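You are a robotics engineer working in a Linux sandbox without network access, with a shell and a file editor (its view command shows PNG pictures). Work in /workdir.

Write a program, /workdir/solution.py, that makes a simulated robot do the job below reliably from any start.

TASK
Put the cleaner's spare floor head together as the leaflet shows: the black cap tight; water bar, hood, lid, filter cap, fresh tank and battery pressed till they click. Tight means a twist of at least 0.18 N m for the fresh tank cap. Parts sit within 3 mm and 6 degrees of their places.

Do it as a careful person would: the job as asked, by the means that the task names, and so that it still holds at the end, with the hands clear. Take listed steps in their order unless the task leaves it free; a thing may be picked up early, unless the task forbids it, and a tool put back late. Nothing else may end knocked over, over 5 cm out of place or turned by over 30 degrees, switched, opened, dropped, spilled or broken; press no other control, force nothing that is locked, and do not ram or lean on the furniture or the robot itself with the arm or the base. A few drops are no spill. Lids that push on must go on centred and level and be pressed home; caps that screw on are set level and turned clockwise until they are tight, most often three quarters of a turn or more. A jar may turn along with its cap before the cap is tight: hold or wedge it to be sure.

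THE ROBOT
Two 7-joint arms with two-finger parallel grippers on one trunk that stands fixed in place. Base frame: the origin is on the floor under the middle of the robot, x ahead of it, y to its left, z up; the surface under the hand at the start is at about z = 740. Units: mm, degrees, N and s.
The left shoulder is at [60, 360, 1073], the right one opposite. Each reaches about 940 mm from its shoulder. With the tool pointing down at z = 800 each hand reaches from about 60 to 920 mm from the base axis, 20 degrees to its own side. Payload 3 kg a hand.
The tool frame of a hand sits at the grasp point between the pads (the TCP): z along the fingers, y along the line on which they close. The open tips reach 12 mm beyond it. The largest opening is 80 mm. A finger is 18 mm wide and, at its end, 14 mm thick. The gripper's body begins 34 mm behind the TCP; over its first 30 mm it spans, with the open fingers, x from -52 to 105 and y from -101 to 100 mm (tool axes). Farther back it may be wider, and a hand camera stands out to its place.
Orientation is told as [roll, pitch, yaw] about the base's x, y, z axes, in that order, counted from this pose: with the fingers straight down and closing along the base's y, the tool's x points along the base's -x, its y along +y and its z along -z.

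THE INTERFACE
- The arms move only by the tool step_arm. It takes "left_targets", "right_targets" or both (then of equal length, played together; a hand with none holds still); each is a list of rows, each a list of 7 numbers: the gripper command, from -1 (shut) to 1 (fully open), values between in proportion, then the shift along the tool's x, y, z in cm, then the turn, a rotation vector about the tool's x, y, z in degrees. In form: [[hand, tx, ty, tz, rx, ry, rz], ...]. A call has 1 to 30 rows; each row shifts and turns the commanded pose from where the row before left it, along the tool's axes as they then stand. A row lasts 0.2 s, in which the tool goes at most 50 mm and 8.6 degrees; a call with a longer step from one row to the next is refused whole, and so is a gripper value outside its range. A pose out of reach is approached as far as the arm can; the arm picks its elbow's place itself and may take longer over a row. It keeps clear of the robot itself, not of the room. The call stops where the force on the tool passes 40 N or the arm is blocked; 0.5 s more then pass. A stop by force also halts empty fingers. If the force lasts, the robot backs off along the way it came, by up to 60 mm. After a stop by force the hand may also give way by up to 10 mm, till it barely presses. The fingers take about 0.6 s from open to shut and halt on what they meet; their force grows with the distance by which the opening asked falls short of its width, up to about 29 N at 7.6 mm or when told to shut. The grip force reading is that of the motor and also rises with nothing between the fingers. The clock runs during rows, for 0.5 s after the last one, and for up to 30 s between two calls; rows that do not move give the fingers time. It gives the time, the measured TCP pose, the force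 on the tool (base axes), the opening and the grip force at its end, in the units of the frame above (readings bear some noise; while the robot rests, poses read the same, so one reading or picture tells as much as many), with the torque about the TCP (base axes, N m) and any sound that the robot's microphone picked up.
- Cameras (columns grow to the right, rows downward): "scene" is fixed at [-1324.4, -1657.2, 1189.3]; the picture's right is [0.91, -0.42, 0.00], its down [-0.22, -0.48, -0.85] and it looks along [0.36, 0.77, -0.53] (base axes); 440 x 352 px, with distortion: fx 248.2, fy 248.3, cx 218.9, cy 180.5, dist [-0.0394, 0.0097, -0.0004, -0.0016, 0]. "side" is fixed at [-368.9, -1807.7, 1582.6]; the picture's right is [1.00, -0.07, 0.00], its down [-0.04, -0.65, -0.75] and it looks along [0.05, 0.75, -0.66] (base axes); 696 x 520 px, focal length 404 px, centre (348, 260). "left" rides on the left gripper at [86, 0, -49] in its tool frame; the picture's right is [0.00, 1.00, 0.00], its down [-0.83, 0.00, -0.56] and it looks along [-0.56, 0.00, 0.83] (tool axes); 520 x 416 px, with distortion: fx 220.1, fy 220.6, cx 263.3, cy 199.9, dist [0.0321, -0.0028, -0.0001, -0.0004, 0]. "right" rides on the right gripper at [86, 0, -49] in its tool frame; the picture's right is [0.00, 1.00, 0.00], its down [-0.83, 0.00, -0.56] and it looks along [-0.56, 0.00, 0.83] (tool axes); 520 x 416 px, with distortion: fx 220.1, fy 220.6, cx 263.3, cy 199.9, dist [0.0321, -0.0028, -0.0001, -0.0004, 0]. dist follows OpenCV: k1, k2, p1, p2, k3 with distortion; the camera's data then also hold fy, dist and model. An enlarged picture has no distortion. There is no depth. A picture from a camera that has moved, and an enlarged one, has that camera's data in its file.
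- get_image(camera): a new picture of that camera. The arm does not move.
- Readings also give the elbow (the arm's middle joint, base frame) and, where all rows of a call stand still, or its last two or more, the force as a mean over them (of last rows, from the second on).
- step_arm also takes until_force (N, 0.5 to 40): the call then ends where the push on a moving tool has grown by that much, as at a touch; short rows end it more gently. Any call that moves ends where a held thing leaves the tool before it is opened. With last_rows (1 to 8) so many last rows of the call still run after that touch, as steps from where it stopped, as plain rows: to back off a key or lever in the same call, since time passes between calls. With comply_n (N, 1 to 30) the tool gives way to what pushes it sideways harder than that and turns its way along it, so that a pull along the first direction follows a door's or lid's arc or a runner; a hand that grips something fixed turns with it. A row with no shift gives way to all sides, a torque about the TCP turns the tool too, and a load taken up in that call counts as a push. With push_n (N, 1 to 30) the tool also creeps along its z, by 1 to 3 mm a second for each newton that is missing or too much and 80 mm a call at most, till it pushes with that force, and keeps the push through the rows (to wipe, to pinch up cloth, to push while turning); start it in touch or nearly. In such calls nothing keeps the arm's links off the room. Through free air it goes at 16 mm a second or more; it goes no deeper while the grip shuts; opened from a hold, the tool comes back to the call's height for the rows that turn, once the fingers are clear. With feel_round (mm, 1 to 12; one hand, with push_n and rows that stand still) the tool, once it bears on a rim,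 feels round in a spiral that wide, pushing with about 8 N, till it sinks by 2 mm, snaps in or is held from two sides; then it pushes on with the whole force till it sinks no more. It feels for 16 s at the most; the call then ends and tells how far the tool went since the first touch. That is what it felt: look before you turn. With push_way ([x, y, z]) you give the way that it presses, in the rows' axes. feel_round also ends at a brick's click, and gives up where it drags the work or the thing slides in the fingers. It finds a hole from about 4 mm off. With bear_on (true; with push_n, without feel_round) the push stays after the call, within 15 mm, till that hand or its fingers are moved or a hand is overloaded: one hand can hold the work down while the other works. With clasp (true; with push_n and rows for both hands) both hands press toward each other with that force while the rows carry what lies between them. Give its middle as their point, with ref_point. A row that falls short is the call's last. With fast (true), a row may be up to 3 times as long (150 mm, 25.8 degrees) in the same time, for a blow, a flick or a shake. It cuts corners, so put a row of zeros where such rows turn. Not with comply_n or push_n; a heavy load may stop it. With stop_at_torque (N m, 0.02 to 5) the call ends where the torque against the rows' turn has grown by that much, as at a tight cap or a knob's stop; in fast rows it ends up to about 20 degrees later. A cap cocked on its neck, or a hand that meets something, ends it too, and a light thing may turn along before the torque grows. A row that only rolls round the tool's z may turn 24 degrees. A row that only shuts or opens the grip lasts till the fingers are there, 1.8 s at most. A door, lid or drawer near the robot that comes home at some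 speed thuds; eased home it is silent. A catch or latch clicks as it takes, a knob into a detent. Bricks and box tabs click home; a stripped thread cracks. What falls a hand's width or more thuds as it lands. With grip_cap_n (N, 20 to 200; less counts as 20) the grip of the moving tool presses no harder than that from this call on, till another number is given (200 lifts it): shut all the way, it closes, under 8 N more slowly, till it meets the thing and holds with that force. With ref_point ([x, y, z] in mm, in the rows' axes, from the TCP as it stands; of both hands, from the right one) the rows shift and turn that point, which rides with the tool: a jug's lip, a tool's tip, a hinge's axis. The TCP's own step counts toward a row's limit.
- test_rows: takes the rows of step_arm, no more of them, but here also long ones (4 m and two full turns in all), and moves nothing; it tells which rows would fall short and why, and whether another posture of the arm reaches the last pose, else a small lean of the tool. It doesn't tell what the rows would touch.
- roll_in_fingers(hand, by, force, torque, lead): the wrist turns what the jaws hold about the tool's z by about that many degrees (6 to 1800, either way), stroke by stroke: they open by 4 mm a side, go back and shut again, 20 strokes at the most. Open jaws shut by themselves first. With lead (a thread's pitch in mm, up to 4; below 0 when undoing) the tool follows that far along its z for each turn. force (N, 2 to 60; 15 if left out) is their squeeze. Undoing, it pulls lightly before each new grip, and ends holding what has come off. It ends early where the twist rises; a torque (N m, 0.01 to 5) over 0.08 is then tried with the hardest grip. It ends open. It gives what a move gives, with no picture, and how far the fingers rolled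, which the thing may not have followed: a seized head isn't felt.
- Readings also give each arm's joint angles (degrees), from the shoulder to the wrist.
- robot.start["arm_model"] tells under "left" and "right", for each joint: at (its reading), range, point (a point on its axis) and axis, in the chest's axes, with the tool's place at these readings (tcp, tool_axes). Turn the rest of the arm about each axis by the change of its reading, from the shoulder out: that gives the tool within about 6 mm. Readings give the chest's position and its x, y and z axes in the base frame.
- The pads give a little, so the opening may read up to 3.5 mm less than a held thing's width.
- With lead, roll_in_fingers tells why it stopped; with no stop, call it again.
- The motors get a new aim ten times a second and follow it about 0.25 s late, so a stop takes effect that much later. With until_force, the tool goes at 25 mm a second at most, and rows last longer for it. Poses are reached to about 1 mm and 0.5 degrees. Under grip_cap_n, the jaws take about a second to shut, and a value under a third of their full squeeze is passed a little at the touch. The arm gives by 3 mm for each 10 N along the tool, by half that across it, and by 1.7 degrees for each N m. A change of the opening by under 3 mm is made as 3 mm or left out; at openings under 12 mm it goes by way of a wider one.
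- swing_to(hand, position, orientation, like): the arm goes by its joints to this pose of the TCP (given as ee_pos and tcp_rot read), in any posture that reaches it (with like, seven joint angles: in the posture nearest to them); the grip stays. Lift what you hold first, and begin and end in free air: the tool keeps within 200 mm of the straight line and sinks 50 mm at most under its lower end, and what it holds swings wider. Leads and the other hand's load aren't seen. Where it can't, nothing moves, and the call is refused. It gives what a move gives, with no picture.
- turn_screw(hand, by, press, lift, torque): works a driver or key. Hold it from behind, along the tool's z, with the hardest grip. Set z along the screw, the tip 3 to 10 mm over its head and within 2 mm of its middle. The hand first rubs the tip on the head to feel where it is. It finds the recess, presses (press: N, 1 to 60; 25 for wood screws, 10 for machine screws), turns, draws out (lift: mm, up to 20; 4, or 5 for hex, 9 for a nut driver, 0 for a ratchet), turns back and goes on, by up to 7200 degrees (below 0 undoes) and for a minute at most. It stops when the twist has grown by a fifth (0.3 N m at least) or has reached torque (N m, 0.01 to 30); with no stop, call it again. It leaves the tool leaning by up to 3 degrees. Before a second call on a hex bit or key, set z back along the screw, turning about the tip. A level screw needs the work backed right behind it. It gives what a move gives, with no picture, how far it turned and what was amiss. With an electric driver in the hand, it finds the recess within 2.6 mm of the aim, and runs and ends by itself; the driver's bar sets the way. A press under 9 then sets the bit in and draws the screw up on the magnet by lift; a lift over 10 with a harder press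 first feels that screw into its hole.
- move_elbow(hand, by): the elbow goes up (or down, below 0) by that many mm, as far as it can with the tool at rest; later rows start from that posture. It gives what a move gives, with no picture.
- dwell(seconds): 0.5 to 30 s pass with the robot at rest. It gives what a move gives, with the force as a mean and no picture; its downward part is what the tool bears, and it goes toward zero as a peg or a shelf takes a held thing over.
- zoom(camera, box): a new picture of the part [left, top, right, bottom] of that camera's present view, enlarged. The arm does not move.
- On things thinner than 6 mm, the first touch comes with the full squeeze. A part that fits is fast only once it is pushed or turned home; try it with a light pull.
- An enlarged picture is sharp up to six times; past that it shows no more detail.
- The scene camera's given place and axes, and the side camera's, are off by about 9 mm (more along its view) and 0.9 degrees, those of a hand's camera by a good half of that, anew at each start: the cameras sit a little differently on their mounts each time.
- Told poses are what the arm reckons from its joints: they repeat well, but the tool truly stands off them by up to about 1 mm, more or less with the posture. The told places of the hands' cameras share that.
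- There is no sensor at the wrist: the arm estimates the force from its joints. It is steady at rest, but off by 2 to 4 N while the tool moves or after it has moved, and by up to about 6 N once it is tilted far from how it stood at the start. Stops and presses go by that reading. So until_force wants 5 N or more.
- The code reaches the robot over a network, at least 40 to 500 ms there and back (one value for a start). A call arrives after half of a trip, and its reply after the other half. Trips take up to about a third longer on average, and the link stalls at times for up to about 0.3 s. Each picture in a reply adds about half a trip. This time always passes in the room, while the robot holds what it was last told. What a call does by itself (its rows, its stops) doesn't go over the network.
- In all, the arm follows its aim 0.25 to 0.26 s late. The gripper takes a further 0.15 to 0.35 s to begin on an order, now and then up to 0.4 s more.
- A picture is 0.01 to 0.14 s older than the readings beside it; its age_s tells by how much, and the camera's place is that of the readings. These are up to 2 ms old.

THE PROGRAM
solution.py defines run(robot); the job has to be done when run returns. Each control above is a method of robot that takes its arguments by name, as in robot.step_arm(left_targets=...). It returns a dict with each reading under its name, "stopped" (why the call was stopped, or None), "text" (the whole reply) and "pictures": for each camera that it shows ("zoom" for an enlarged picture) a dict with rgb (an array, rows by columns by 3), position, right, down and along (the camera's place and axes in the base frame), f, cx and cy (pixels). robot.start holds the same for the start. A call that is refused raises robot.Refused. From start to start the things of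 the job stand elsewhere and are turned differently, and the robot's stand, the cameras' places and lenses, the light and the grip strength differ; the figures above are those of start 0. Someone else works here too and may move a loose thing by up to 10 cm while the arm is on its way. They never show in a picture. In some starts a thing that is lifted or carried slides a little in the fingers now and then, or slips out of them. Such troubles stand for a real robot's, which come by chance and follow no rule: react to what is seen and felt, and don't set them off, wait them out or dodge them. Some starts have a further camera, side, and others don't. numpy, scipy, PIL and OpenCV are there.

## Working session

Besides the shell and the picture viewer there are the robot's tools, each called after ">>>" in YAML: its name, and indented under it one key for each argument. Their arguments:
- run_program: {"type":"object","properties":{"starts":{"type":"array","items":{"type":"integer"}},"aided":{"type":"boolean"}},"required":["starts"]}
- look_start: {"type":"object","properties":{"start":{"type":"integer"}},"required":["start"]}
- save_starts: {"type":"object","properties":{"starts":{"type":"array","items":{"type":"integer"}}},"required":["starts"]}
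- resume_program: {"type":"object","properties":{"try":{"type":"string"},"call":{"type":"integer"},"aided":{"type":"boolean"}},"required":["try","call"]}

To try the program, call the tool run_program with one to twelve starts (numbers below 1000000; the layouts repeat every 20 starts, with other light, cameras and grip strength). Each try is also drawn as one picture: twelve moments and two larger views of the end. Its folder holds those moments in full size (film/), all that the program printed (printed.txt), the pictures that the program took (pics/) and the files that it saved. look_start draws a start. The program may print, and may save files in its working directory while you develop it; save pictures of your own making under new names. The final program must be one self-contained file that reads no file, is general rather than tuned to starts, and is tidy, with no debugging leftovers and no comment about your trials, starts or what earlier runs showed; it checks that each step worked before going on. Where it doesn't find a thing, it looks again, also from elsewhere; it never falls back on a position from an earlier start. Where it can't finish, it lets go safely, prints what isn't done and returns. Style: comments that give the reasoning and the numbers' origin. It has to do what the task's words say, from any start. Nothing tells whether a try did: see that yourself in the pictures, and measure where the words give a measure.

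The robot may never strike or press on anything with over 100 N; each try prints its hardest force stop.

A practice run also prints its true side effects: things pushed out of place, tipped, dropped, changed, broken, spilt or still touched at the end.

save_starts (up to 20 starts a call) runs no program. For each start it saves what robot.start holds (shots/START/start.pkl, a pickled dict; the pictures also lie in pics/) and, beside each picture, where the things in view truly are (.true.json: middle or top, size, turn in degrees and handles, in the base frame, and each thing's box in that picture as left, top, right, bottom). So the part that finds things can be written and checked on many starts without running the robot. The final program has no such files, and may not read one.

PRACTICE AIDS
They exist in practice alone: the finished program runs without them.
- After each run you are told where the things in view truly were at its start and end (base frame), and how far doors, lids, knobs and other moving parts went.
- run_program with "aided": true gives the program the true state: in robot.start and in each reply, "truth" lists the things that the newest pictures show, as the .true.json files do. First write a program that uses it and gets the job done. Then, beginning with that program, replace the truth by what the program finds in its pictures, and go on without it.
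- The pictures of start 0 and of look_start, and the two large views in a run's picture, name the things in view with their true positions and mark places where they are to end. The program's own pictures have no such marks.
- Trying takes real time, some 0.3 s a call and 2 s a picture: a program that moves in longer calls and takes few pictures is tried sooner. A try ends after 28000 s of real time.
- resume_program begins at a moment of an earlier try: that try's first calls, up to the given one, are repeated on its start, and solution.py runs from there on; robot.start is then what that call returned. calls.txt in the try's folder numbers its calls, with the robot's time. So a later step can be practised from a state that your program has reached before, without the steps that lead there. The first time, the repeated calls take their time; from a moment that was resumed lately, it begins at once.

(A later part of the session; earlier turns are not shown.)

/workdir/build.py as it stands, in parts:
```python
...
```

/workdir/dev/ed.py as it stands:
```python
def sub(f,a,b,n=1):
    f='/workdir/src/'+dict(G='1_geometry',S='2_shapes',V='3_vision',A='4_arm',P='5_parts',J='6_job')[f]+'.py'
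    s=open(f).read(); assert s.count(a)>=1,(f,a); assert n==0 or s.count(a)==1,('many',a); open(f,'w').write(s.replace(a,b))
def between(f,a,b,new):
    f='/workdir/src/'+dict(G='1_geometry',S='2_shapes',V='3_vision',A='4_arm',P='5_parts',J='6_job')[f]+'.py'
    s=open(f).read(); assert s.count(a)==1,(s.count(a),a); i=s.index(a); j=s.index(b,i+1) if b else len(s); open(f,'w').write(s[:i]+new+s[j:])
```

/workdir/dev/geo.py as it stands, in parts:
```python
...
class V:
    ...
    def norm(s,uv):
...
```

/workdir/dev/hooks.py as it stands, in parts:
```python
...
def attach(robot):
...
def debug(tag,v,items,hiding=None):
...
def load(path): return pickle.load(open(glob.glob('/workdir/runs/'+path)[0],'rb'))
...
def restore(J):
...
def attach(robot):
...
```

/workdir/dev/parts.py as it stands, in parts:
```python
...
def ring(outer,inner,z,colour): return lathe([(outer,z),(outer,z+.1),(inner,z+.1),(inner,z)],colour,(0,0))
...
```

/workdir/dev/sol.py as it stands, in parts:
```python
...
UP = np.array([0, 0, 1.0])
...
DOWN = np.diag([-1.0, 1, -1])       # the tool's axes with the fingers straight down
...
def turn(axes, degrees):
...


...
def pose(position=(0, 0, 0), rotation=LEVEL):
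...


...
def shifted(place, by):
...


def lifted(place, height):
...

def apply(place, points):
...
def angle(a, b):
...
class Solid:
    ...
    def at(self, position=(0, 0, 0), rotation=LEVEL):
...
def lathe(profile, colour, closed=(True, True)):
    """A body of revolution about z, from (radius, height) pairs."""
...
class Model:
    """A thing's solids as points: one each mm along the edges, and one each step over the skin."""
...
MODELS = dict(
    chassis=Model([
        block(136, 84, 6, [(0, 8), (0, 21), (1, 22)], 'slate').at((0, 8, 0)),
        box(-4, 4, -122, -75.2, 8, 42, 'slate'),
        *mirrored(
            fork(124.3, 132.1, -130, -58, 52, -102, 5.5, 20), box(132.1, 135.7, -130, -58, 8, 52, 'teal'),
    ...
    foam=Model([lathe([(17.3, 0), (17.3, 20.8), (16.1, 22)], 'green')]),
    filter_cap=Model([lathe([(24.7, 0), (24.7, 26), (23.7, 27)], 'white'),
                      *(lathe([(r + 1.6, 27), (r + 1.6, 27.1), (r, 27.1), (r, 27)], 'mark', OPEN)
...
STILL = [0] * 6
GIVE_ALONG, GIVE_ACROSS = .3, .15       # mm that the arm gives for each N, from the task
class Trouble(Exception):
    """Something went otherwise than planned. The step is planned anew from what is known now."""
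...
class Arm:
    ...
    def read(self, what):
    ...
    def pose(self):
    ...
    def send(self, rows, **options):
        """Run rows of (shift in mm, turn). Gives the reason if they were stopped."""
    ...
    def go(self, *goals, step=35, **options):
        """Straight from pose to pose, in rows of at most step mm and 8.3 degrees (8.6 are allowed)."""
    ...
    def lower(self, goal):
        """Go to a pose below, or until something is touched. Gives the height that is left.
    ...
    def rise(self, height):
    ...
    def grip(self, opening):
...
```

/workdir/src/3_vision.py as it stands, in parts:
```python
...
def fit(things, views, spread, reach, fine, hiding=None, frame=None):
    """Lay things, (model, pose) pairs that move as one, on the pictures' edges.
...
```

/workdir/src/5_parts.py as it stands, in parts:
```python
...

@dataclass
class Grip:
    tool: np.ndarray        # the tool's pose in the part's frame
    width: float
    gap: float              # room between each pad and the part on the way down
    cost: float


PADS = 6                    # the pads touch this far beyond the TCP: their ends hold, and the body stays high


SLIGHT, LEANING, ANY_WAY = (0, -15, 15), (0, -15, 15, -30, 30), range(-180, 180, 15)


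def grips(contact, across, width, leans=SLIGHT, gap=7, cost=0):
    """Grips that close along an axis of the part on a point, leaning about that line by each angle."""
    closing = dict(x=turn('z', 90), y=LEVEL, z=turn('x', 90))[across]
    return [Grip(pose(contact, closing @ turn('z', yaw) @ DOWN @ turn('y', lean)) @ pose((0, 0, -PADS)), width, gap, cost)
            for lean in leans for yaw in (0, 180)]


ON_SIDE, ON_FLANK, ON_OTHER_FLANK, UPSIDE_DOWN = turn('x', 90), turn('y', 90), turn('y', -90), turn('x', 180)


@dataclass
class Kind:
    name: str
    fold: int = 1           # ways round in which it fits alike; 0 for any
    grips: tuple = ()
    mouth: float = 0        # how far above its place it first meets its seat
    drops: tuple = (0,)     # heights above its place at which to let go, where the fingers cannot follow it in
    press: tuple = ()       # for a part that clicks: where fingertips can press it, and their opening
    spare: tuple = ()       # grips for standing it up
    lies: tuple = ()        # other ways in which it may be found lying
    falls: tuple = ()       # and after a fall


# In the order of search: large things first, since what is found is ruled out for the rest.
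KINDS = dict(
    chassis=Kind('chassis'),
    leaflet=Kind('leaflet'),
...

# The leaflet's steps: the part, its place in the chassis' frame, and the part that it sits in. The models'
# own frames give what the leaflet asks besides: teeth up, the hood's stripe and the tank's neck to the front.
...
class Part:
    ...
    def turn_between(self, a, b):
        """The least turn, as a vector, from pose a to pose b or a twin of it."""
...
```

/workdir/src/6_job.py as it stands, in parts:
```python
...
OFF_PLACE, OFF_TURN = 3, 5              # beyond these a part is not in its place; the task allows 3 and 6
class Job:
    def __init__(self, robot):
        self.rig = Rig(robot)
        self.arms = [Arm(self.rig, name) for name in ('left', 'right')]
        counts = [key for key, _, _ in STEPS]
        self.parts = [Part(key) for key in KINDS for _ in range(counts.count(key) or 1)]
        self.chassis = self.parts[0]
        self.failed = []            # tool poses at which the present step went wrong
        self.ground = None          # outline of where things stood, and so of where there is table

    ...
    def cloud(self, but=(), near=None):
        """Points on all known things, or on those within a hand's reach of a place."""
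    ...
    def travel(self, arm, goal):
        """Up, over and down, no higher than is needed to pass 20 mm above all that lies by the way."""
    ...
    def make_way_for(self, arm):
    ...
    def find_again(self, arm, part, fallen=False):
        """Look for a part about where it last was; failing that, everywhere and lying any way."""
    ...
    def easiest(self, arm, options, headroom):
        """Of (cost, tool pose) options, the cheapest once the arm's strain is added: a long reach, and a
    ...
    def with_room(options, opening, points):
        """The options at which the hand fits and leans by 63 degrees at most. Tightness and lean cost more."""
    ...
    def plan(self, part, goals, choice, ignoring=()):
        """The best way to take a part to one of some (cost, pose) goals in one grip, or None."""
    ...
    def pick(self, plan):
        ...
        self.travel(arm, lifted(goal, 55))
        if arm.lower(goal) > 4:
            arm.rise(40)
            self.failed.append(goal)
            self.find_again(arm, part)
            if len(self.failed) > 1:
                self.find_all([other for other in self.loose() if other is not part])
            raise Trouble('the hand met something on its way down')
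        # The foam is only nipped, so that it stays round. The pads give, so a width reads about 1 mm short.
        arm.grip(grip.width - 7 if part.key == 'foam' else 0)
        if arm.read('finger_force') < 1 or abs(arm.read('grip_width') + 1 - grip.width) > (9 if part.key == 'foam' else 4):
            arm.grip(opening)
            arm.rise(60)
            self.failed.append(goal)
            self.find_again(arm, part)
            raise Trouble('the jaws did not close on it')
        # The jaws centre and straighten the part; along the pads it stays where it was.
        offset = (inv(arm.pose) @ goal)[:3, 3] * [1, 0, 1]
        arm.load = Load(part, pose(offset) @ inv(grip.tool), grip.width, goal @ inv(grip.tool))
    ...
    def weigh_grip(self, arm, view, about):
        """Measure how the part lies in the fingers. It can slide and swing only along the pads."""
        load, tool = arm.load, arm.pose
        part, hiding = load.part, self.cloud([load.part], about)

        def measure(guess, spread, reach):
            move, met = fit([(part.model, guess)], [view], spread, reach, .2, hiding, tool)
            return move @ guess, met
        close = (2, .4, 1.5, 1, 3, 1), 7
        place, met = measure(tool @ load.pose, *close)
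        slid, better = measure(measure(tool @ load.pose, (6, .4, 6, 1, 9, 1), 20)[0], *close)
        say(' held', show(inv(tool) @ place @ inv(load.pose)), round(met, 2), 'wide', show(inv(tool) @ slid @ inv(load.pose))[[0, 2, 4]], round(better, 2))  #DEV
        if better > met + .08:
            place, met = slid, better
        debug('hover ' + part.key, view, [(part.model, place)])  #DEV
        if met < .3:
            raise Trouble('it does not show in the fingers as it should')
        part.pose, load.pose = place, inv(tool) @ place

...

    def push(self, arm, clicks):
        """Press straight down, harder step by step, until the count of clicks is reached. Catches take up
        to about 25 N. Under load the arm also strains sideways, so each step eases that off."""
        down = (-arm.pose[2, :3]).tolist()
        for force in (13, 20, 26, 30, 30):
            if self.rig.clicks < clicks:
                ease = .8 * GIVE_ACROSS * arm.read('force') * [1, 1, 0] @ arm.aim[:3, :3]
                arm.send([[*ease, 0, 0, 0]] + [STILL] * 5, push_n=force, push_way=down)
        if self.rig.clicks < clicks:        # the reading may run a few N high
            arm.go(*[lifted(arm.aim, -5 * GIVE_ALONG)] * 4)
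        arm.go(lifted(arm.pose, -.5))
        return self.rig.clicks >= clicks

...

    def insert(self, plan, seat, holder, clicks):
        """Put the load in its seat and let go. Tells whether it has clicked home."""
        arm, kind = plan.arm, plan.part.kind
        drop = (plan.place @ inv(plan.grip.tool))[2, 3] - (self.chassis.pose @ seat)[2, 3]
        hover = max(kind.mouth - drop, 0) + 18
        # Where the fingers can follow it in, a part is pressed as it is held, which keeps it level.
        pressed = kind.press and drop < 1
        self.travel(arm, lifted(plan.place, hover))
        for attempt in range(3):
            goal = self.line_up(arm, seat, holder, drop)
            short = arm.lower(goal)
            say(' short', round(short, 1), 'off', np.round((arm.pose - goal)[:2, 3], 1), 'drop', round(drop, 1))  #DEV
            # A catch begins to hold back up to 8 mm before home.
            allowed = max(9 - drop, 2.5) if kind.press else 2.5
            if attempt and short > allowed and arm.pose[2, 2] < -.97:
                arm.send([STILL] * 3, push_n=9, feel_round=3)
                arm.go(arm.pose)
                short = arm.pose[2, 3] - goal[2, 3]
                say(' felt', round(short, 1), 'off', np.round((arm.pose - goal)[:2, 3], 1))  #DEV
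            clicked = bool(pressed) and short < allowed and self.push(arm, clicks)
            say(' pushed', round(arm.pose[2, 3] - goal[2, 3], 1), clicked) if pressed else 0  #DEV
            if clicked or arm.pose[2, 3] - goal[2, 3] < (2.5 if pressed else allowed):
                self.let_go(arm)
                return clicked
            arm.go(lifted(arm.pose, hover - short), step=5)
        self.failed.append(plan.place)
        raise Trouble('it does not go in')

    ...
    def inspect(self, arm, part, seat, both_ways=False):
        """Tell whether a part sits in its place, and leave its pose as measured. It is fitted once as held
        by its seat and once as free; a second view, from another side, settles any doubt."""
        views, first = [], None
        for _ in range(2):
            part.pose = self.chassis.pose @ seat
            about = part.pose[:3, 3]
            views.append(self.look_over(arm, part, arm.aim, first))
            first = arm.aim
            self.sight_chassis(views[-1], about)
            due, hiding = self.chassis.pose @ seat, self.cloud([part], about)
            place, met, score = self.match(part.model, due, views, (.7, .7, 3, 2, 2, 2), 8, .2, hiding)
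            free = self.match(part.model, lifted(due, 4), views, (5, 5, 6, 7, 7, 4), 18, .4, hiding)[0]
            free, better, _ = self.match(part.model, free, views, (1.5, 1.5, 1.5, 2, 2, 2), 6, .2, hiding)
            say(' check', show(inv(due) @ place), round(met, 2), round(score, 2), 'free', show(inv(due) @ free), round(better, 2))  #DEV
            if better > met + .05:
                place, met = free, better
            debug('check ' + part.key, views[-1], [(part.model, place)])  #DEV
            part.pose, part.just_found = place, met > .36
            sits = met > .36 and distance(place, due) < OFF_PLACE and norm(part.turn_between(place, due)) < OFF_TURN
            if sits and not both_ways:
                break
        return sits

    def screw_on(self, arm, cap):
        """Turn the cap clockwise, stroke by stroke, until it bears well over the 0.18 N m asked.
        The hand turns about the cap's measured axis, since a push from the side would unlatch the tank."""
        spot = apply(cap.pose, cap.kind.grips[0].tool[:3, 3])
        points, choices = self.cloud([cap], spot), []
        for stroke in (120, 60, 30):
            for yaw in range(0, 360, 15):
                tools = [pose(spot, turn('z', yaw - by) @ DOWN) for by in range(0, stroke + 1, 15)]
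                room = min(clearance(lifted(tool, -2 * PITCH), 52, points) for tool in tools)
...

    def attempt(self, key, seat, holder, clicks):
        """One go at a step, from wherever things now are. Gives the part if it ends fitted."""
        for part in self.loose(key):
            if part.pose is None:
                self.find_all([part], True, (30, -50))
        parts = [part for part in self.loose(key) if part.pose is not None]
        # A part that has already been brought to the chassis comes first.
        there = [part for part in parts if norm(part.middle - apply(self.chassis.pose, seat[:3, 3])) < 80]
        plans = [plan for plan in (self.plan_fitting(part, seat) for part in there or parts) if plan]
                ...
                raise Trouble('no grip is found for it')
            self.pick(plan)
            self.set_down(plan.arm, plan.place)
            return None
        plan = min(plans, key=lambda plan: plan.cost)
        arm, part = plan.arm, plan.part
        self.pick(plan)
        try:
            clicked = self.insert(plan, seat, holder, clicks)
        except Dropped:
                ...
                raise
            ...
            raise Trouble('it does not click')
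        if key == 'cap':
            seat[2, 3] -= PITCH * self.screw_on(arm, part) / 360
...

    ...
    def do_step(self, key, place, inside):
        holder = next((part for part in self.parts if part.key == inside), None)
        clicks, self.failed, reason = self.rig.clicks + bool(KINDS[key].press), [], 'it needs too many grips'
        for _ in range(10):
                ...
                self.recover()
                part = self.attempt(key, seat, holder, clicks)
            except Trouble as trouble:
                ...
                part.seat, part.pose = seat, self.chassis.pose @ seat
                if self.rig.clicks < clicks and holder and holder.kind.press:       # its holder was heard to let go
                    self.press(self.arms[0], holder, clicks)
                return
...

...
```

View /workdir/dev/t.png

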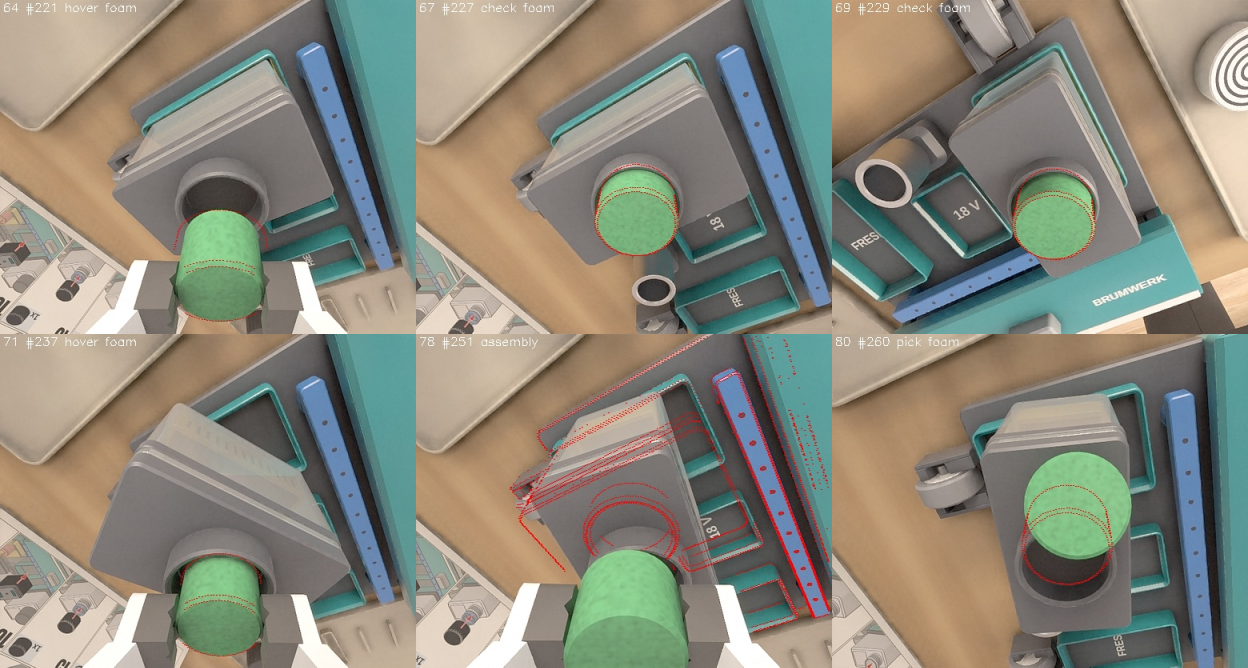

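```bash
cd /workdir; cat > dev/e.py <<'E'
from ed import *
sub('S',"""    filter_cap=Model([lathe([(24.7""","""    nipped_foam=Model([lathe([(17.3, 0), (17.3, 20.8), (16.1, 22)], 'green').at(rotation=np.diag([1, .88, 1]))]),
    filter_cap=Model([lathe([(24.7""")
between('P',"@dataclass\nclass Kind:","# The leaflet's steps",'''@dataclass
class Kind:
    name: str
    fold: int = 1           # ways round in which it fits alike; 0 for any
    grips: tuple = ()
    mouth: float = 0        # how far above its place it first meets its seat
    drops: tuple = (0,)     # heights above its place at which to let go, where the fingers cannot follow it in
    press: tuple = ()       # where fingertips can press it down, and their opening
    latches: bool = False   # it clicks home
    spare: tuple = ()       # grips for shifting it or standing it up
    lies: tuple = ()        # other ways in which it may be found lying
    falls: tuple = ()       # and after a fall


# In the order of search: large things first, since what is found is ruled out for the rest.
KINDS = dict(
    chassis=Kind('chassis'),
    leaflet=Kind('leaflet'),
    hood=Kind('hood', 1, grips((0, 0, 30.5), 'y', 20, LEANING), 14, press=((0, 0, 38), 0), latches=True,
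              falls=[UPSIDE_DOWN]),
    bar=Kind('water bar', 2, grips((0, 0, 21.5), 'y', 14.2), 11, press=((0, 0, 24), 0), latches=True, falls=[ON_SIDE]),
    roller=Kind('roller', 2, grips((0, 0, 2), 'y', 46, gap=6), 32, (13, 15, 17), press=((0, 0, 23), 0)),
    basket=Kind('basket', 2, grips((0, 0, 54), 'y', 9.8), 76, press=((0, 0, 66), 0),
                spare=grips((0, 0, 54), 'y', 9.8, ANY_WAY) + grips((0, 0, 54), 'x', 9.8, ANY_WAY), falls=[ON_FLANK]),
    float=Kind('float', 0, grips((0, 0, 14), 'y', 32), 72, (36, 45),
               spare=grips((0, 0, 14), 'y', 32, ANY_WAY), falls=[ON_SIDE]),
    foam=Kind('foam filter', 0, grips((0, 0, 18), 'y', 34.6), 12.3, (2, 4), press=((0, 0, 22), 0),
              spare=grips((0, 0, 15), 'y', 34.6, ANY_WAY), falls=[ON_SIDE]),
    comb=Kind('comb', 2, grips((0, 0, 24), 'y', 8, gap=6), 10, (5, 7), press=((0, 0, 28), 0), falls=[ON_SIDE]),
    sieve=Kind('sieve', 0, grips((0, 0, 18), 'y', 32.8), 15, (4.5,), press=((0, 0, 23), 14),
               spare=grips((0, 0, 19), 'y', 32.8, ANY_WAY) + grips((0, 0, 12), 'y', 32.8, ANY_WAY, cost=1),
               falls=[turn('x', 79), UPSIDE_DOWN]),
    filter_cap=Kind('filter cap', 0, grips((0, 0, 15), 'y', 49.4), 22, press=((0, 0, 27), 0), latches=True,
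                    spare=grips((0, 0, 17), 'y', 49.4, ANY_WAY) + grips((0, 0, 10), 'y', 49.4, ANY_WAY),
                    falls=[ON_SIDE, UPSIDE_DOWN]),
    # From its flank the tank can be stood up only by its neck: its length is more than the jaws span.
    fresh=Kind('fresh tank', 1, grips((0, 0, 58), 'x', 51.4, LEANING), 18, press=((0, 10, 70), 0), latches=True,
               spare=grips((0, -23, 82), 'y', 33.6, ANY_WAY) + grips((0, 0, 45), 'x', 51.4, ANY_WAY)
               + grips((0, 8, 35), 'z', 70, ANY_WAY, gap=5),
               lies=[ON_FLANK, ON_OTHER_FLANK], falls=[ON_SIDE, turn('x', -90)]),
    battery=Kind('battery', 2, grips((0, 0, 45), 'y', 60.2), 14, (17.5, 21), press=((0, 0, 48), 0), latches=True,
                 spare=grips((0, 0, 30), 'y', 60.2, ANY_WAY) + grips((0, 0, 30), 'x', 44.2, ANY_WAY),
                 falls=[ON_FLANK, ON_SIDE, UPSIDE_DOWN]),
    lid=Kind('lid', 2, grips((0, 0, 22), 'y', 41.8) + grips((0, 0, 22), 'x', 41.8), 6, press=((0, 0, 27), 22),
             latches=True, falls=[UPSIDE_DOWN]),
    dirty=Kind('dirty tank', 2, grips((0, 0, 64), 'x', 56, LEANING), 18,
               spare=grips((0, 0, 50), 'x', 56, ANY_WAY), falls=[ON_FLANK, ON_SIDE]),
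    cap=Kind('black cap', 0, grips((0, 0, 15), 'y', 42), 14,
             spare=grips((0, 0, 17), 'y', 42, ANY_WAY) + grips((0, 0, 9), 'y', 42, ANY_WAY), falls=[ON_SIDE, UPSIDE_DOWN]),
    wheel=Kind('wheel', 2, grips((0, 0, 14.5), 'x', 16, [0], gap=9), 14, (4, 7, 10, 13, 16), press=((0, 0, 22), 0),
               spare=grips((0, 0, 0), 'y', 44, ANY_WAY), falls=[turn('y', -68)]))

''')
sub('J','''        # The foam is only nipped, so that it stays round. The pads give, so a width reads about 1 mm short.
        arm.grip(grip.width - 7 if part.key == 'foam' else 0)
        if arm.read('finger_force') < 1 or abs(arm.read('grip_width') + 1 - grip.width) > (9 if part.key == 'foam' else 4):''',
'''        # The foam is only nipped, so that it stays nearly round. The pads give, so a width reads 1 mm short.
        arm.grip(grip.width - 4 if part.key == 'foam' else 0)
        if arm.read('finger_force') < 1 or abs(arm.read('grip_width') + 1 - grip.width) > (12 if part.key == 'foam' else 4):''')
sub('J','''        part, hiding = load.part, self.cloud([load.part], about)

        def measure(guess, spread, reach):
            move, met = fit([(part.model, guess)]''','''        part, hiding = load.part, self.cloud([load.part], about)
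        model = MODELS.get('nipped_' + part.key, part.model)

        def measure(guess, spread, reach):
            move, met = fit([(model, guess)]''')
sub('J',"debug('hover ' + part.key, view, [(part.model, place)])","debug('hover ' + part.key, view, [(model, place)])")
between('J',"    def push(self, arm, clicks):","    def insert(",'''    def push(self, arm, part, height):
        """Press straight down, harder step by step, until the part clicks or, if it has no catch, until the
        tool is down at a height. Under load the arm also strains sideways, so each step eases that off."""
        def home():
            return self.rig.clicks >= self.clicks_due if part.kind.latches else arm.pose[2, 3] < height + 1
        down = (-arm.pose[2, :3]).tolist()
        for force in (13, 20, 26, 30, 30) if part.kind.latches else (12, 16):       # catches take up to about 25 N
            if not home():
                ease = .8 * GIVE_ACROSS * arm.read('force') * [1, 1, 0] @ arm.aim[:3, :3]
                arm.send([[*ease, 0, 0, 0]] + [STILL] * 5, push_n=force, push_way=down)
        if part.kind.latches and not home():        # the reading may run a few N high
            arm.go(*[lifted(arm.aim, -5 * GIVE_ALONG)] * 4)
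        pressed = home() and arm.pose[2, 3] < height + OFF_PLACE + 1
        arm.go(lifted(arm.pose, -.5))
        return pressed

    def press(self, arm, part, seat):
        """Press a part that lies in its seat home with the fingertips."""
        point, opening = part.kind.press
        spot = apply(self.chassis.pose @ seat, point) + 12 * UP        # the tips reach 12 mm beyond the TCP
        tools = [(0, pose(spot, turn('z', yaw) @ DOWN)) for yaw in range(0, 360, 10)]
        options = self.with_room(tools, opening, self.cloud([part], spot))
        for arm in sorted(self.arms, key=lambda other: other is not arm):
            tool = self.easiest(arm, [(cost + angle(tool, arm.aim) / 90, tool) for cost, tool in options], 40)[1]
            if tool is not None:
                self.make_way_for(arm)
                arm.opening = opening
                self.travel(arm, lifted(tool, part.kind.mouth + 12))
                arm.grip(opening)
                arm.lower(lifted(tool, -3 if part.kind.latches else -1))
                home = self.push(arm, part, spot[2])
                say(' pressed', round(arm.pose[2, 3] - spot[2], 1), home)  #DEV
                arm.rise(35)
                return home
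        return False

''')
sub('J',"def insert(self, plan, seat, holder, clicks):","def insert(self, plan, seat, holder):")
sub('J',"pressed = kind.press and drop < 1","pressed = kind.latches and drop < 1")
sub('J',"allowed = max(9 - drop, 2.5) if kind.press else 2.5","allowed = max(9 - drop, 2.5) if kind.latches else 6 if plan.part.key == 'foam' else 2.5")
sub('J',"            # A catch begins to hold back up to 8 mm before home.\n","            # A catch begins to hold back up to 8 mm before home, and the foam rubs in its ring.\n")
sub('J',"clicked = bool(pressed) and short < allowed and self.push(arm, clicks)","clicked = pressed and short < allowed and self.push(arm, plan.part, goal[2, 3])")
sub('J',"def attempt(self, key, seat, holder, clicks):","def attempt(self, key, seat, holder):")
sub('J',"clicked = self.insert(plan, seat, holder, clicks)","clicked = self.insert(plan, seat, holder)")
between('J',"        part.pose = self.chassis.pose @ seat\n        if part.kind.press and (clicked","        if key == 'cap':",'''        if not clicked:
            self.see_home(arm, part, seat)
''')
sub('J',"    def screw_on(self, arm, cap):",'''    def see_home(self, arm, part, seat):
        """Make sure of a part that was let go in its seat; press it if it has to click, or sits high."""
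        kind, part.pose = part.kind, self.chassis.pose @ seat
        if (kind.latches or part.key == 'foam') and self.press(arm, part, seat) and kind.latches:
            return
        for chances in (1, 0):
            if self.inspect(arm, part, seat, both_ways=part.key == 'cap') and not kind.latches:
                return
            due = self.chassis.pose @ seat
            centred = part.just_found and norm((part.pose - due)[:2, 3]) < 4 and norm(part.turn_between(part.pose, due)) < 12
            if not (chances and centred and kind.press):
                break
            if self.press(arm, part, seat) and kind.latches:
                return
        if not part.just_found:
            self.find_again(arm, part, fallen=True)
        raise Trouble('it does not sit in its place')

    def screw_on(self, arm, cap):''')
sub('J',"        clicks, self.failed, reason = self.rig.clicks + bool(KINDS[key].press), [], 'it needs too many grips'","        self.clicks_due, self.failed, reason = self.rig.clicks + KINDS[key].latches, [], 'it needs too many grips'")
sub('J',"self.attempt(key, seat, holder, clicks)","self.attempt(key, seat, holder)")
sub('J','''                if self.rig.clicks < clicks and holder and holder.kind.press:       # its holder was heard to let go
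                    self.press(self.arms[0], holder, clicks)''','''                if self.rig.clicks < self.clicks_due and holder and holder.kind.latches:    # it was heard to let go
                    self.press(self.arms[0], holder, holder.seat)''')
sub('J',"        self.ground = None ","        self.clicks_due = 0         # the count of clicks once the present step is done\n        self.ground = None ")
E
python3 dev/e.py; python3 build.py dev '020_start20/state_12.pkl'; grep '^\[step 12' runs/020_start20/moves.txt
```

```text
[step 12 at call 199, 351 s]
```

>>> resume_program:
  try: "020_start20"
  call: 199
  aided: true

```text
start 20: the program ran to its end; ended at 832 s after 213 calls; force stops 0; side effects: none; picture: runs/021_start20/film.png
truly, at the start (base frame, mm): floor head chassis middle [528.0, 106.0, 778.0], turned -97.0 degrees; rear wheel middle [673.0, 427.0, 766.0], turned -90.0 degrees; short roller middle [431.0, 359.0, 767.0], turned -90.0 degrees; lint comb middle [569.0, 359.0, 758.0], turned -90.0 degrees; rear wheel middle [750.0, 373.0, 762.0], turned 140.0 degrees; short roller middle [508.0, 359.0, 767.0], turned -90.0 degrees; lint comb middle [611.0, 359.0, 758.0], turned -90.0 degrees; small dirty-water tank middle [782.0, -180.0, 779.0], turned -5.0 degrees; dirt basket middle [652.0, -303.0, 777.0], turned -90.0 degrees; red float middle [470.0, -183.0, 756.0], turned -90.0 degrees; foam filter middle [470.0, -117.0, 755.0], turned -90.0 degrees; inlet sieve middle [460.0, -247.0, 755.0], turned -90.0 degrees; water bar middle [414.0, -215.0, 757.0], turned -90.0 degrees; roller hood middle [552.0, 500.0, 763.0], turned 0.0 degrees; dirty tank lid middle [524.0, -303.0, 757.0], turned -90.0 degrees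; filter cap middle [542.0, -119.0, 757.0], turned -90.0 degrees
truly, at the end (base frame, mm): floor head chassis middle [528.0, 106.0, 778.0], turned -97.0 degrees; rear wheel middle [631.0, 0.0, 763.0], turned -97.0 degrees; short roller middle [436.0, 186.0, 765.0], turned -97.0 degrees; lint comb middle [470.0, 182.0, 776.0], turned -97.0 degrees; rear wheel middle [654.0, 184.0, 763.0], turned 83.0 degrees; short roller middle [419.0, 51.0, 765.0], turned -97.0 degrees; lint comb middle [453.0, 47.0, 776.0], turned -97.0 degrees; small dirty-water tank middle [549.0, 11.0, 801.0], turned -97.0 degrees; dirt basket middle [549.0, 11.0, 799.0], turned -97.0 degrees; red float middle [550.0, 11.0, 782.0], turned -22.0 degrees; foam filter middle [550.0, 12.0, 861.0], turned -127.0 degrees; inlet sieve middle [548.0, 196.0, 847.0], turned -71.0 degrees; water bar middle [490.0, 111.0, 776.0], turned -97.0 degrees; roller hood middle [434.0, 118.0, 799.0], turned -97.0 degrees; dirty tank lid middle [549.0, 11.0, 848.0], turned -97.0 degrees; filter cap middle [549.0, 11.0, 863.0], turned -157.0 degrees
ALL DONE 827.9 clicks 6
```

```bash
cd /workdir; grep -v '^   #' runs/021_start20/moves.txt | cut -c1-190; sed -n '/^cap /,$p' runs/021_start20/moves.txt | grep -A60 -m1 "stop_at" | cut -c1-190 | tail -42
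```

```text
[step 12 at call 199, 296 s]
foam right cost 4.9 pick [ 470.2 -117.7  768.2    0.1   -0.1   90.4] place [550.5  11.3 877.3  -0.2   0.7  52.9] room 10 4.1
 seen [ 0.1  0.9 -0.   0.9 -0.2 -0.2] 0.75 0.85 [0.9  0.93]
 gap 6.0 6.2
 held [ 0.3  0.1 -0.2 -0.2  1.1 -0.1] 0.56 wide [ 0.4 -0.3  1.1] 0.55
 seat [-0.7 -0.3  0.9] 0.47
 holder [ 0.   0.1 -0. ] 0.62
 short 0.8 off [ 0.3 -0.1] drop 4.0
 pressed -0.0 True
 check [ 0.5  0.   1.8  0.2 -0.   0.1] 0.65 0.71 free [ 1.7 -0.6  3.4 -0.3 -0.9 -0.2] 0.61
[step 13 at call 219, 340 s]
filter_cap right cost 3.2 pick [ 541.7 -120.3  765.4    0.7   -0.4  120.2] place [549.1  10.6 871.7  -0.2   0.3  52.5] room 9.3 6.9
 seen [ 0.8  0.4 -0.2 -0.8  0.4 -0.3] 0.78 0.52 [0.59 0.35]
 held [ 0.2  0.  -0.2 -0.   0.5  0.1] 0.82 wide [ 0.3 -0.3  0.7] 0.76
 seat [ 0.1  0.1 -0.3] 0.39
 holder [-0.1  0.1  0. ] 0.6
 short 0.6 off [0.4 0.2] drop 0.0
 pushed -0.6 True
[step 14 at call 234, 383 s]
fresh left cost 20.1 pick [ 590.3 -202.7  775.8   -0.3   -0.  -168.1] place [602.1 465.2 776.7  -0.    0.  -60. ] room 5.0 10
 seen [ 0.4  1.5 -0.2 -0.  -0.5 -0.5] 0.61 0.6 [0.67 0.8 ]
fresh left cost 23.0 pick [605.4 460.7 773.2  23.6  40.8 -56.8] place [ 667.8 -256.8  831.2  -23.5  -40.7  -56.8] room 10 10
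 seen [ 0.5  3.5 -1.6 -0.1 -0.2 -0. ] 0.65 0.62 [0.79 0.71]
fresh right cost 4.4 pick [ 649.3 -273.3  808.1   -0.1    0.3   30.1] place [573.  192.9 826.    0.1   0.4 172.5] room 10 10
 seen [ 0.9 -0.8  0.4 -0.3 -0.4 -0.3] 0.76 0.62 [0.57 0.54]
 held [ 0.5  0.1 -0.1  0.1 -0.   0.2] 0.69 wide [ 0.5 -0.1 -0. ] 0.69
 seat [-0.7  0.5  0.5] 0.47
 short 1.5 off [-0.2  0.1] drop 0.0
 pushed -0.0 True
[step 15 at call 301, 530 s]
sieve left cost 5.9 pick [ 459.  -247.2  768.8    0.1    0.1 -104.9] place [549.4 196.1 863.6  -0.    0.  -82.4] room 10 3.7
 seen [ 0.8  0.6 -0.5  0.3  0.  -0.1] 0.75 0.66 [0.88 0.87]
 held [ 0.5  0.  -0.1 -0.  -0.2 -0. ] 0.62 wide [ 0.8 -0.2 -0.1] 0.64
 seat [-1.5  0.2 -0.4] 0.49
 holder [-0. -0.  0.] 0.74
 short 8.6 off [0.3 0.2] drop 4.5
 held [ 0.4 -0.  -0.2  0.1 -0.  -0. ] 0.62 wide [ 0.4 -0.2 -0. ] 0.63
 seat [ 0.1  0.2 -0.1] 0.47
 holder [-0.  -0.   0.1] 0.74
 short 9.0 off [0.3 0. ] drop 4.5
 felt -0.8 off [-0.9 -0.2]
 check [-0.1 -0.6  1.1 -0.2  0.4  0.2] 0.77 0.71 free [-0.3 -0.7  1.3 -0.4  0.5  0.1] 0.76
[step 16 at call 322, 594 s]
cap left cost 3.1 pick [673.6 314.3 764.7  -0.   -0.1 -45.4] place [547.7 196.2 864.4   0.1   0.1 -67. ] room 8.7 7.7
 seen [-0.2  1.   0.5 -0.6 -0.3 -0.8] 0.71 0.63 [0.43 0.7 ]
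 held [ 0.6 -0.1 -1.4  0.1  1.9 -0. ] 0.65 wide [ 0.7 -1.4  1.9] 0.65
 seat [-0.3 -0.2  0.3] 0.45
 holder [-0.  -0.   0.1] 0.73
 short 0.7 off [-0.3  1. ] drop 0.0
 check [-0.2 -0.3  0.8  0.9 -0.8  0.1] 0.72 0.71 free [-0.3 -0.3  1.2  1.2 -1.2  0.2] 0.74
 check [ 0.2 -0.3  0.1  0.8  0.1  0.5] 0.66 0.65 free [ 0.2 -0.3  0.1  1.2  0.2  0.9] 0.67
 turned 120 [-0.01] -0.03 clicks 5
 turned 240 [-0.04] -0.01 clicks 5
 turned 360 [-0.04] -0.02 clicks 5
 turned 480 [0.06] 0.12 clicks 5
 turned 600 [-0.08] -0.03 clicks 5
 turned 720 [-0.01] -0.02 clicks 5
 turned 840 [0.08] 0.04 clicks 4
 turned 960 [0.03] 0.03 clicks 4
 turned 1080 [0.07] 0.04 clicks 4
 turned 1100 [-0.36  0.4   0.44  0.42  0.51] 0.51 clicks 4
 pressed 0.7 True
[step 17 at call 392, 866 s]
battery left cost 6.0 pick [ 543.7 -208.   795.1   -0.5   -0.5  -89.9] place [541.9 104.1 833.3   0.1  -0.  -97. ] room 10 6.0
 seen [ 0.9  0.1 -0.3  0.3 -0.1 -0.1] 0.84 0.66 [0.55 0.54]
 held [-0.2  0.1 -0.2  0.2 -0.1 -0.1] 0.66 wide [-0.1 -0.3 -0.1] 0.66
 seat [-0.2  0.6  0.7] 0.64
 short -0.6 off [ 0.1 -0.3] drop 21.0
 pressed 0.0 True
ALL DONE 827.9 clicks 6
   #358 716s step l [547.4, 195.8, 859.5] [0.0, -0.2, -0.1] F[0.1, -1.7, -2.6] T[0.15, 0.03, -0.08] w41.3 g30.5   
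   #359 720s step l [547.5, 195.7, 858.6] [0.0, -0.1, -120.2] F[-0.7, 0.7, -0.2] T[-0.13, -0.05, -0.11] w41.3 g30.1 {'stop_at_torque': 0.3}  
   #360 722s step l [547.6, 195.8, 857.6] [0.0, -0.1, -120.2] F[0.1, 0.6, -2.5] T[-0.14, 0.01, -0.13] w52.1 g0.1   
 turned 600 [-0.08] -0.03 clicks 5
   #361 726s step l [547.1, 195.4, 859.6] [-0.1, -0.2, 0.1] F[-1.2, 0.9, -2.5] T[-0.1, -0.21, -0.13] w52.1 g0.1   
   #362 727s step l [547.2, 195.6, 859.7] [0.0, -0.1, 0.1] F[-1.7, -0.1, -2.4] T[0.0, -0.2, -0.04] w40.9 g29.9   heard: pop 
   #363 731s step l [547.7, 195.8, 858.9] [-0.2, 0.2, -120.0] F[-3.0, 1.0, 0.9] T[-0.18, -0.26, -0.14] w40.9 g30.6 {'stop_at_torque': 0.3}  
   #364 733s step l [547.4, 195.5, 858.5] [-0.2, 0.2, -120.0] F[-2.1, -0.8, -3.1] T[-0.01, -0.35, -0.11] w51.8 g0.0   heard: snap 
 turned 720 [-0.01] -0.02 clicks 5
   #365 737s step l [547.0, 195.1, 858.1] [-0.4, 0.0, 0.3] F[-0.7, 0.3, -1.6] T[-0.08, -0.19, -0.11] w51.8 g0.1   
   #366 739s step l [547.3, 195.2, 858.2] [-0.2, -0.1, 0.2] F[-1.0, 0.6, -1.4] T[-0.12, 0.0, -0.16] w41.3 g29.3   heard: pop 
   #367 743s step l [547.2, 195.4, 858.1] [0.2, 0.1, -119.8] F[-3.0, 0.6, 3.5] T[0.04, -0.27, -0.03] w41.3 g30.4 {'stop_at_torque': 0.3}  
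   #368 745s step l [547.2, 195.3, 858.2] [0.1, 0.1, -119.8] F[-3.4, 0.4, -1.9] T[-0.07, -0.33, -0.04] w52.5 g0.0   
 turned 840 [0.08] 0.04 clicks 4
   #369 749s step l [547.1, 195.4, 856.4] [0.1, 0.1, 0.1] F[-1.9, -0.7, -2.5] T[0.03, -0.26, -0.16] w52.5 g0.1   
   #370 751s step l [547.1, 195.6, 856.5] [0.1, 0.1, 0.1] F[-1.7, -0.5, -2.1] T[0.01, -0.25, -0.14] w41.6 g30.2   
   #371 755s step l [547.8, 196.0, 855.4] [-0.2, 0.1, -120.0] F[-1.1, 2.9, 1.1] T[0.04, -0.29, -0.13] w41.6 g30.2 {'stop_at_torque': 0.3}  
   #372 756s step l [547.2, 195.4, 855.1] [-0.2, 0.1, -120.0] F[-0.9, -0.3, -0.5] T[-0.1, -0.09, -0.16] w51.8 g0.1   
 turned 960 [0.03] 0.03 clicks 4
   #373 760s step l [547.3, 195.9, 856.4] [-0.1, 0.2, 0.1] F[-1.7, 0.6, -2.2] T[-0.21, -0.17, -0.04] w51.8 g0.2   
   #374 762s step l [547.3, 195.9, 856.4] [-0.1, 0.2, 0.0] F[-1.5, 0.5, -2.4] T[-0.2, -0.14, -0.02] w41.6 g30.2   
   #375 766s step l [547.7, 196.1, 855.3] [0.0, 0.2, -120.1] F[-0.3, 0.4, -1.4] T[0.08, -0.33, 0.03] w41.6 g29.8 {'stop_at_torque': 0.3}  
   #376 767s step l [547.4, 195.6, 855.1] [-0.1, -0.3, -120.1] F[-0.9, 0.3, -1.8] T[-0.09, -0.16, 0.02] w52.5 g0.1   
 turned 1080 [0.07] 0.04 clicks 4
   #377 771s step l [547.1, 195.0, 855.1] [-0.1, -0.3, 0.0] F[-1.9, 0.2, -0.9] T[-0.07, -0.31, -0.04] w52.5 g0.0   
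   #378 773s step l [547.1, 195.2, 855.0] [-0.1, -0.3, 0.0] F[-1.9, -0.1, -1.1] T[0.0, -0.3, -0.08] w42.0 g29.7   
   #379 774s step l [547.2, 195.7, 855.2] [0.0, -0.4, -7.0] F[-1.1, 0.8, -2.3] T[-0.06, -0.21, -0.4] w42.0 g29.8 {'stop_at_torque': 0.3} STOP stopped in row 3 (left hand): the torque grew by
   #380 775s step l [547.4, 196.3, 855.3] [0.1, -0.4, -9.1] F[-2.6, 2.0, -2.3] T[0.03, -0.33, 0.36] w42.0 g30.4   
   #381 777s step l [547.0, 196.3, 855.3] [0.2, -0.4, -12.5] F[-0.8, 0.3, -3.0] T[0.17, -0.29, 0.4] w42.0 g29.9   
   #382 778s step l [547.7, 195.8, 855.4] [0.4, -0.3, -16.5] F[1.1, 2.6, -3.2] T[0.21, -0.31, 0.38] w41.6 g29.1   
   #383 779s step l [547.1, 196.2, 855.4] [0.3, 0.0, -19.7] F[-3.8, 2.1, -2.2] T[0.04, -0.26, 0.47] w41.3 g27.7   
   #384 781s step l [547.2, 195.6, 855.2] [0.1, -0.3, -20.5] F[-1.3, 0.3, -1.8] T[-0.07, -0.14, -0.08] w52.1 g0.1   
 turned 1100 [-0.36  0.4   0.44  0.42  0.51] 0.51 clicks 4
   #385 782s step l [546.6, 195.9, 900.0] [0.1, -0.3, -20.5] F[-0.9, -0.1, -2.9] T[-0.07, -0.13, -0.24] w52.1 g0.1   
   #386 784s step l [581.2, 191.9, 872.9] [-0.1, -0.1, -10.4] F[-1.2, 0.0, -1.5] T[-0.13, -0.03, -0.07] w0.0 g23.4   
   #387 786s step l [581.2, 191.9, 872.9] [-0.1, 0.0, -10.4] F[-1.0, 0.0, -1.8] T[-0.12, -0.02, -0.08] w0.0 g23.4   
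   #388 788s step l [581.4, 192.0, 845.5] [-0.1, -0.1, -10.4] F[-2.8, 0.0, -2.6] T[-0.03, -0.43, -0.09] w0.0 g23.2 {'until_force': 8} STOP stopped in row 7 (left hand): the force on the tool
   #389 790s step l [582.0, 191.4, 845.3] [-0.1, -0.3, -10.4] F[-4.9, 0.3, 12.0] T[0.1, -0.23, -0.15] w0.0 g23.8 {'push_n': 13, 'push_way': [0.0017453283658983086, 0.001745325707611866, 0.99
   #390 792s step l [581.2, 192.0, 844.2] [-0.1, -0.2, -10.3] F[-6.5, 1.5, 19.0] T[0.16, 0.02, -0.09] w0.0 g23.5 {'push_n': 20, 'push_way': [0.0017453283658983086, 0.001745325707611866, 0.99
   #391 792s step l [581.5, 192.0, 844.2] [0.0, -0.1, -9.9] F[-3.9, 1.9, 10.1] T[0.12, -0.15, 0.09] w0.0 g23.1   
 pressed 0.7 True
   #392 794s step l [580.7, 191.6, 873.7] [0.0, -0.1, -10.1] F[-0.5, -0.6, -2.5] T[-0.02, -0.15, -0.27] w0.0 g23.1   
```

View /workdir/runs/021_start20/film.png

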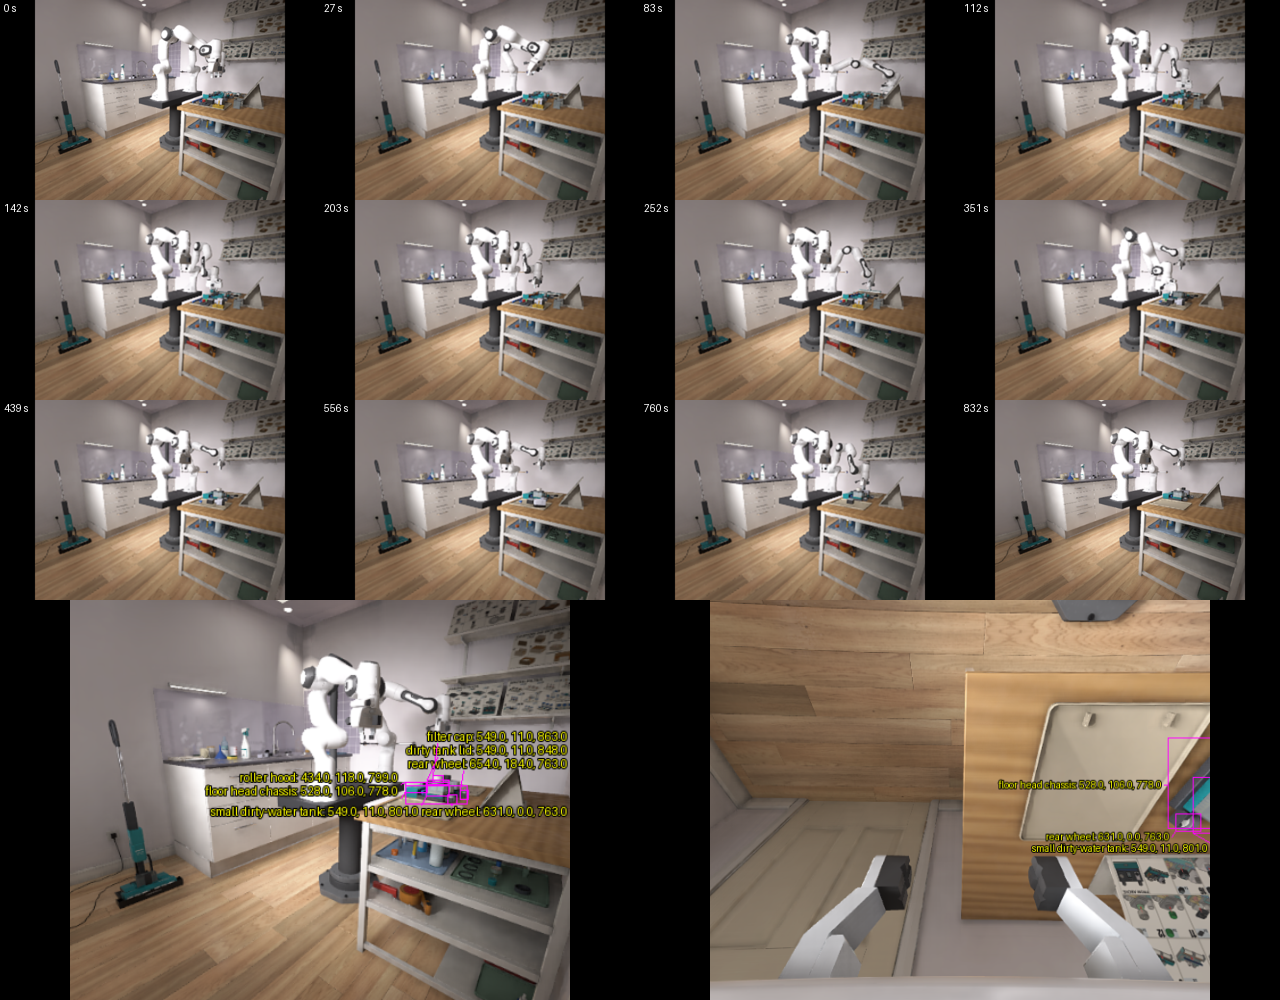

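```bash
cd /workdir; cat > dev/x_pop.py <<'E'

def run(robot):
    robot=attach(robot); job=Job(robot); restore(job); arm=job.arms[0]; arm.aim=arm.pose; arm.opening=52
    fresh=[p for p in job.parts if p.key=='fresh'][0]
    c=np.array([547.45,195.85,858.6])
    def settle(T):
        out=[]
        arm.go(T,T)
        for k in range(4):
            e=(T-arm.pose)[:3,3]; out.append(np.round(e[:2],1).tolist())
            if norm(e[:2])<.15: break
            arm.send([[*(e*[1,1,0])@arm.aim[:3,:3],0,0,0],STILL])
        return out
    for yaw in (-97,-7):
        for off in (0,.4,-.4,.8,-.8,1.2,-1.2,1.8,-1.8):
            T=pose(c,turn('z',yaw)@DOWN); T=shifted(T,T[:3,1]*off); o=settle(T)
            f0,p0,c0,t0=arm.read('force'),arm.pose,job.rig.clicks,arm.read('torque')
            arm.grip(0); f1,p1,c1,t1=arm.read('force'),arm.pose,job.rig.clicks,arm.read('torque')
            arm.grip(52); f2=arm.read('force')
            y=T[:3,1]
            print(yaw,off,'real',round((p0[:3,3]-c)@y,2),'dF',round((f1-f0)@y,1),round((f1-f2)@y,1),'dz',round((f1-f0)[2],1),'shift',round((p1-p0)[:3,3]@y,2),'dT',np.round(t1-t0,2),c1-c0,job.rig.clicks-c1,o)
            if job.rig.clicks<c0:
                arm.rise(45); job.clicks_due=c0; job.press(arm,fresh,fresh.seat); arm.opening=52; job.travel(arm,lifted(T,30))
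E
python3 build.py dev '021_start20/state_16.pkl' dev/x_pop.py; sed -n 355,362p runs/021_start20/calls.txt | cut -c1-150
```

```text
355 708.6 s step_arm
356 710.2 s step_arm
357 714.3 s step_arm
358 716.2 s step_arm
359 720.1 s step_arm
360 721.5 s step_arm
361 725.8 s step_arm
362 727.4 s step_arm
```

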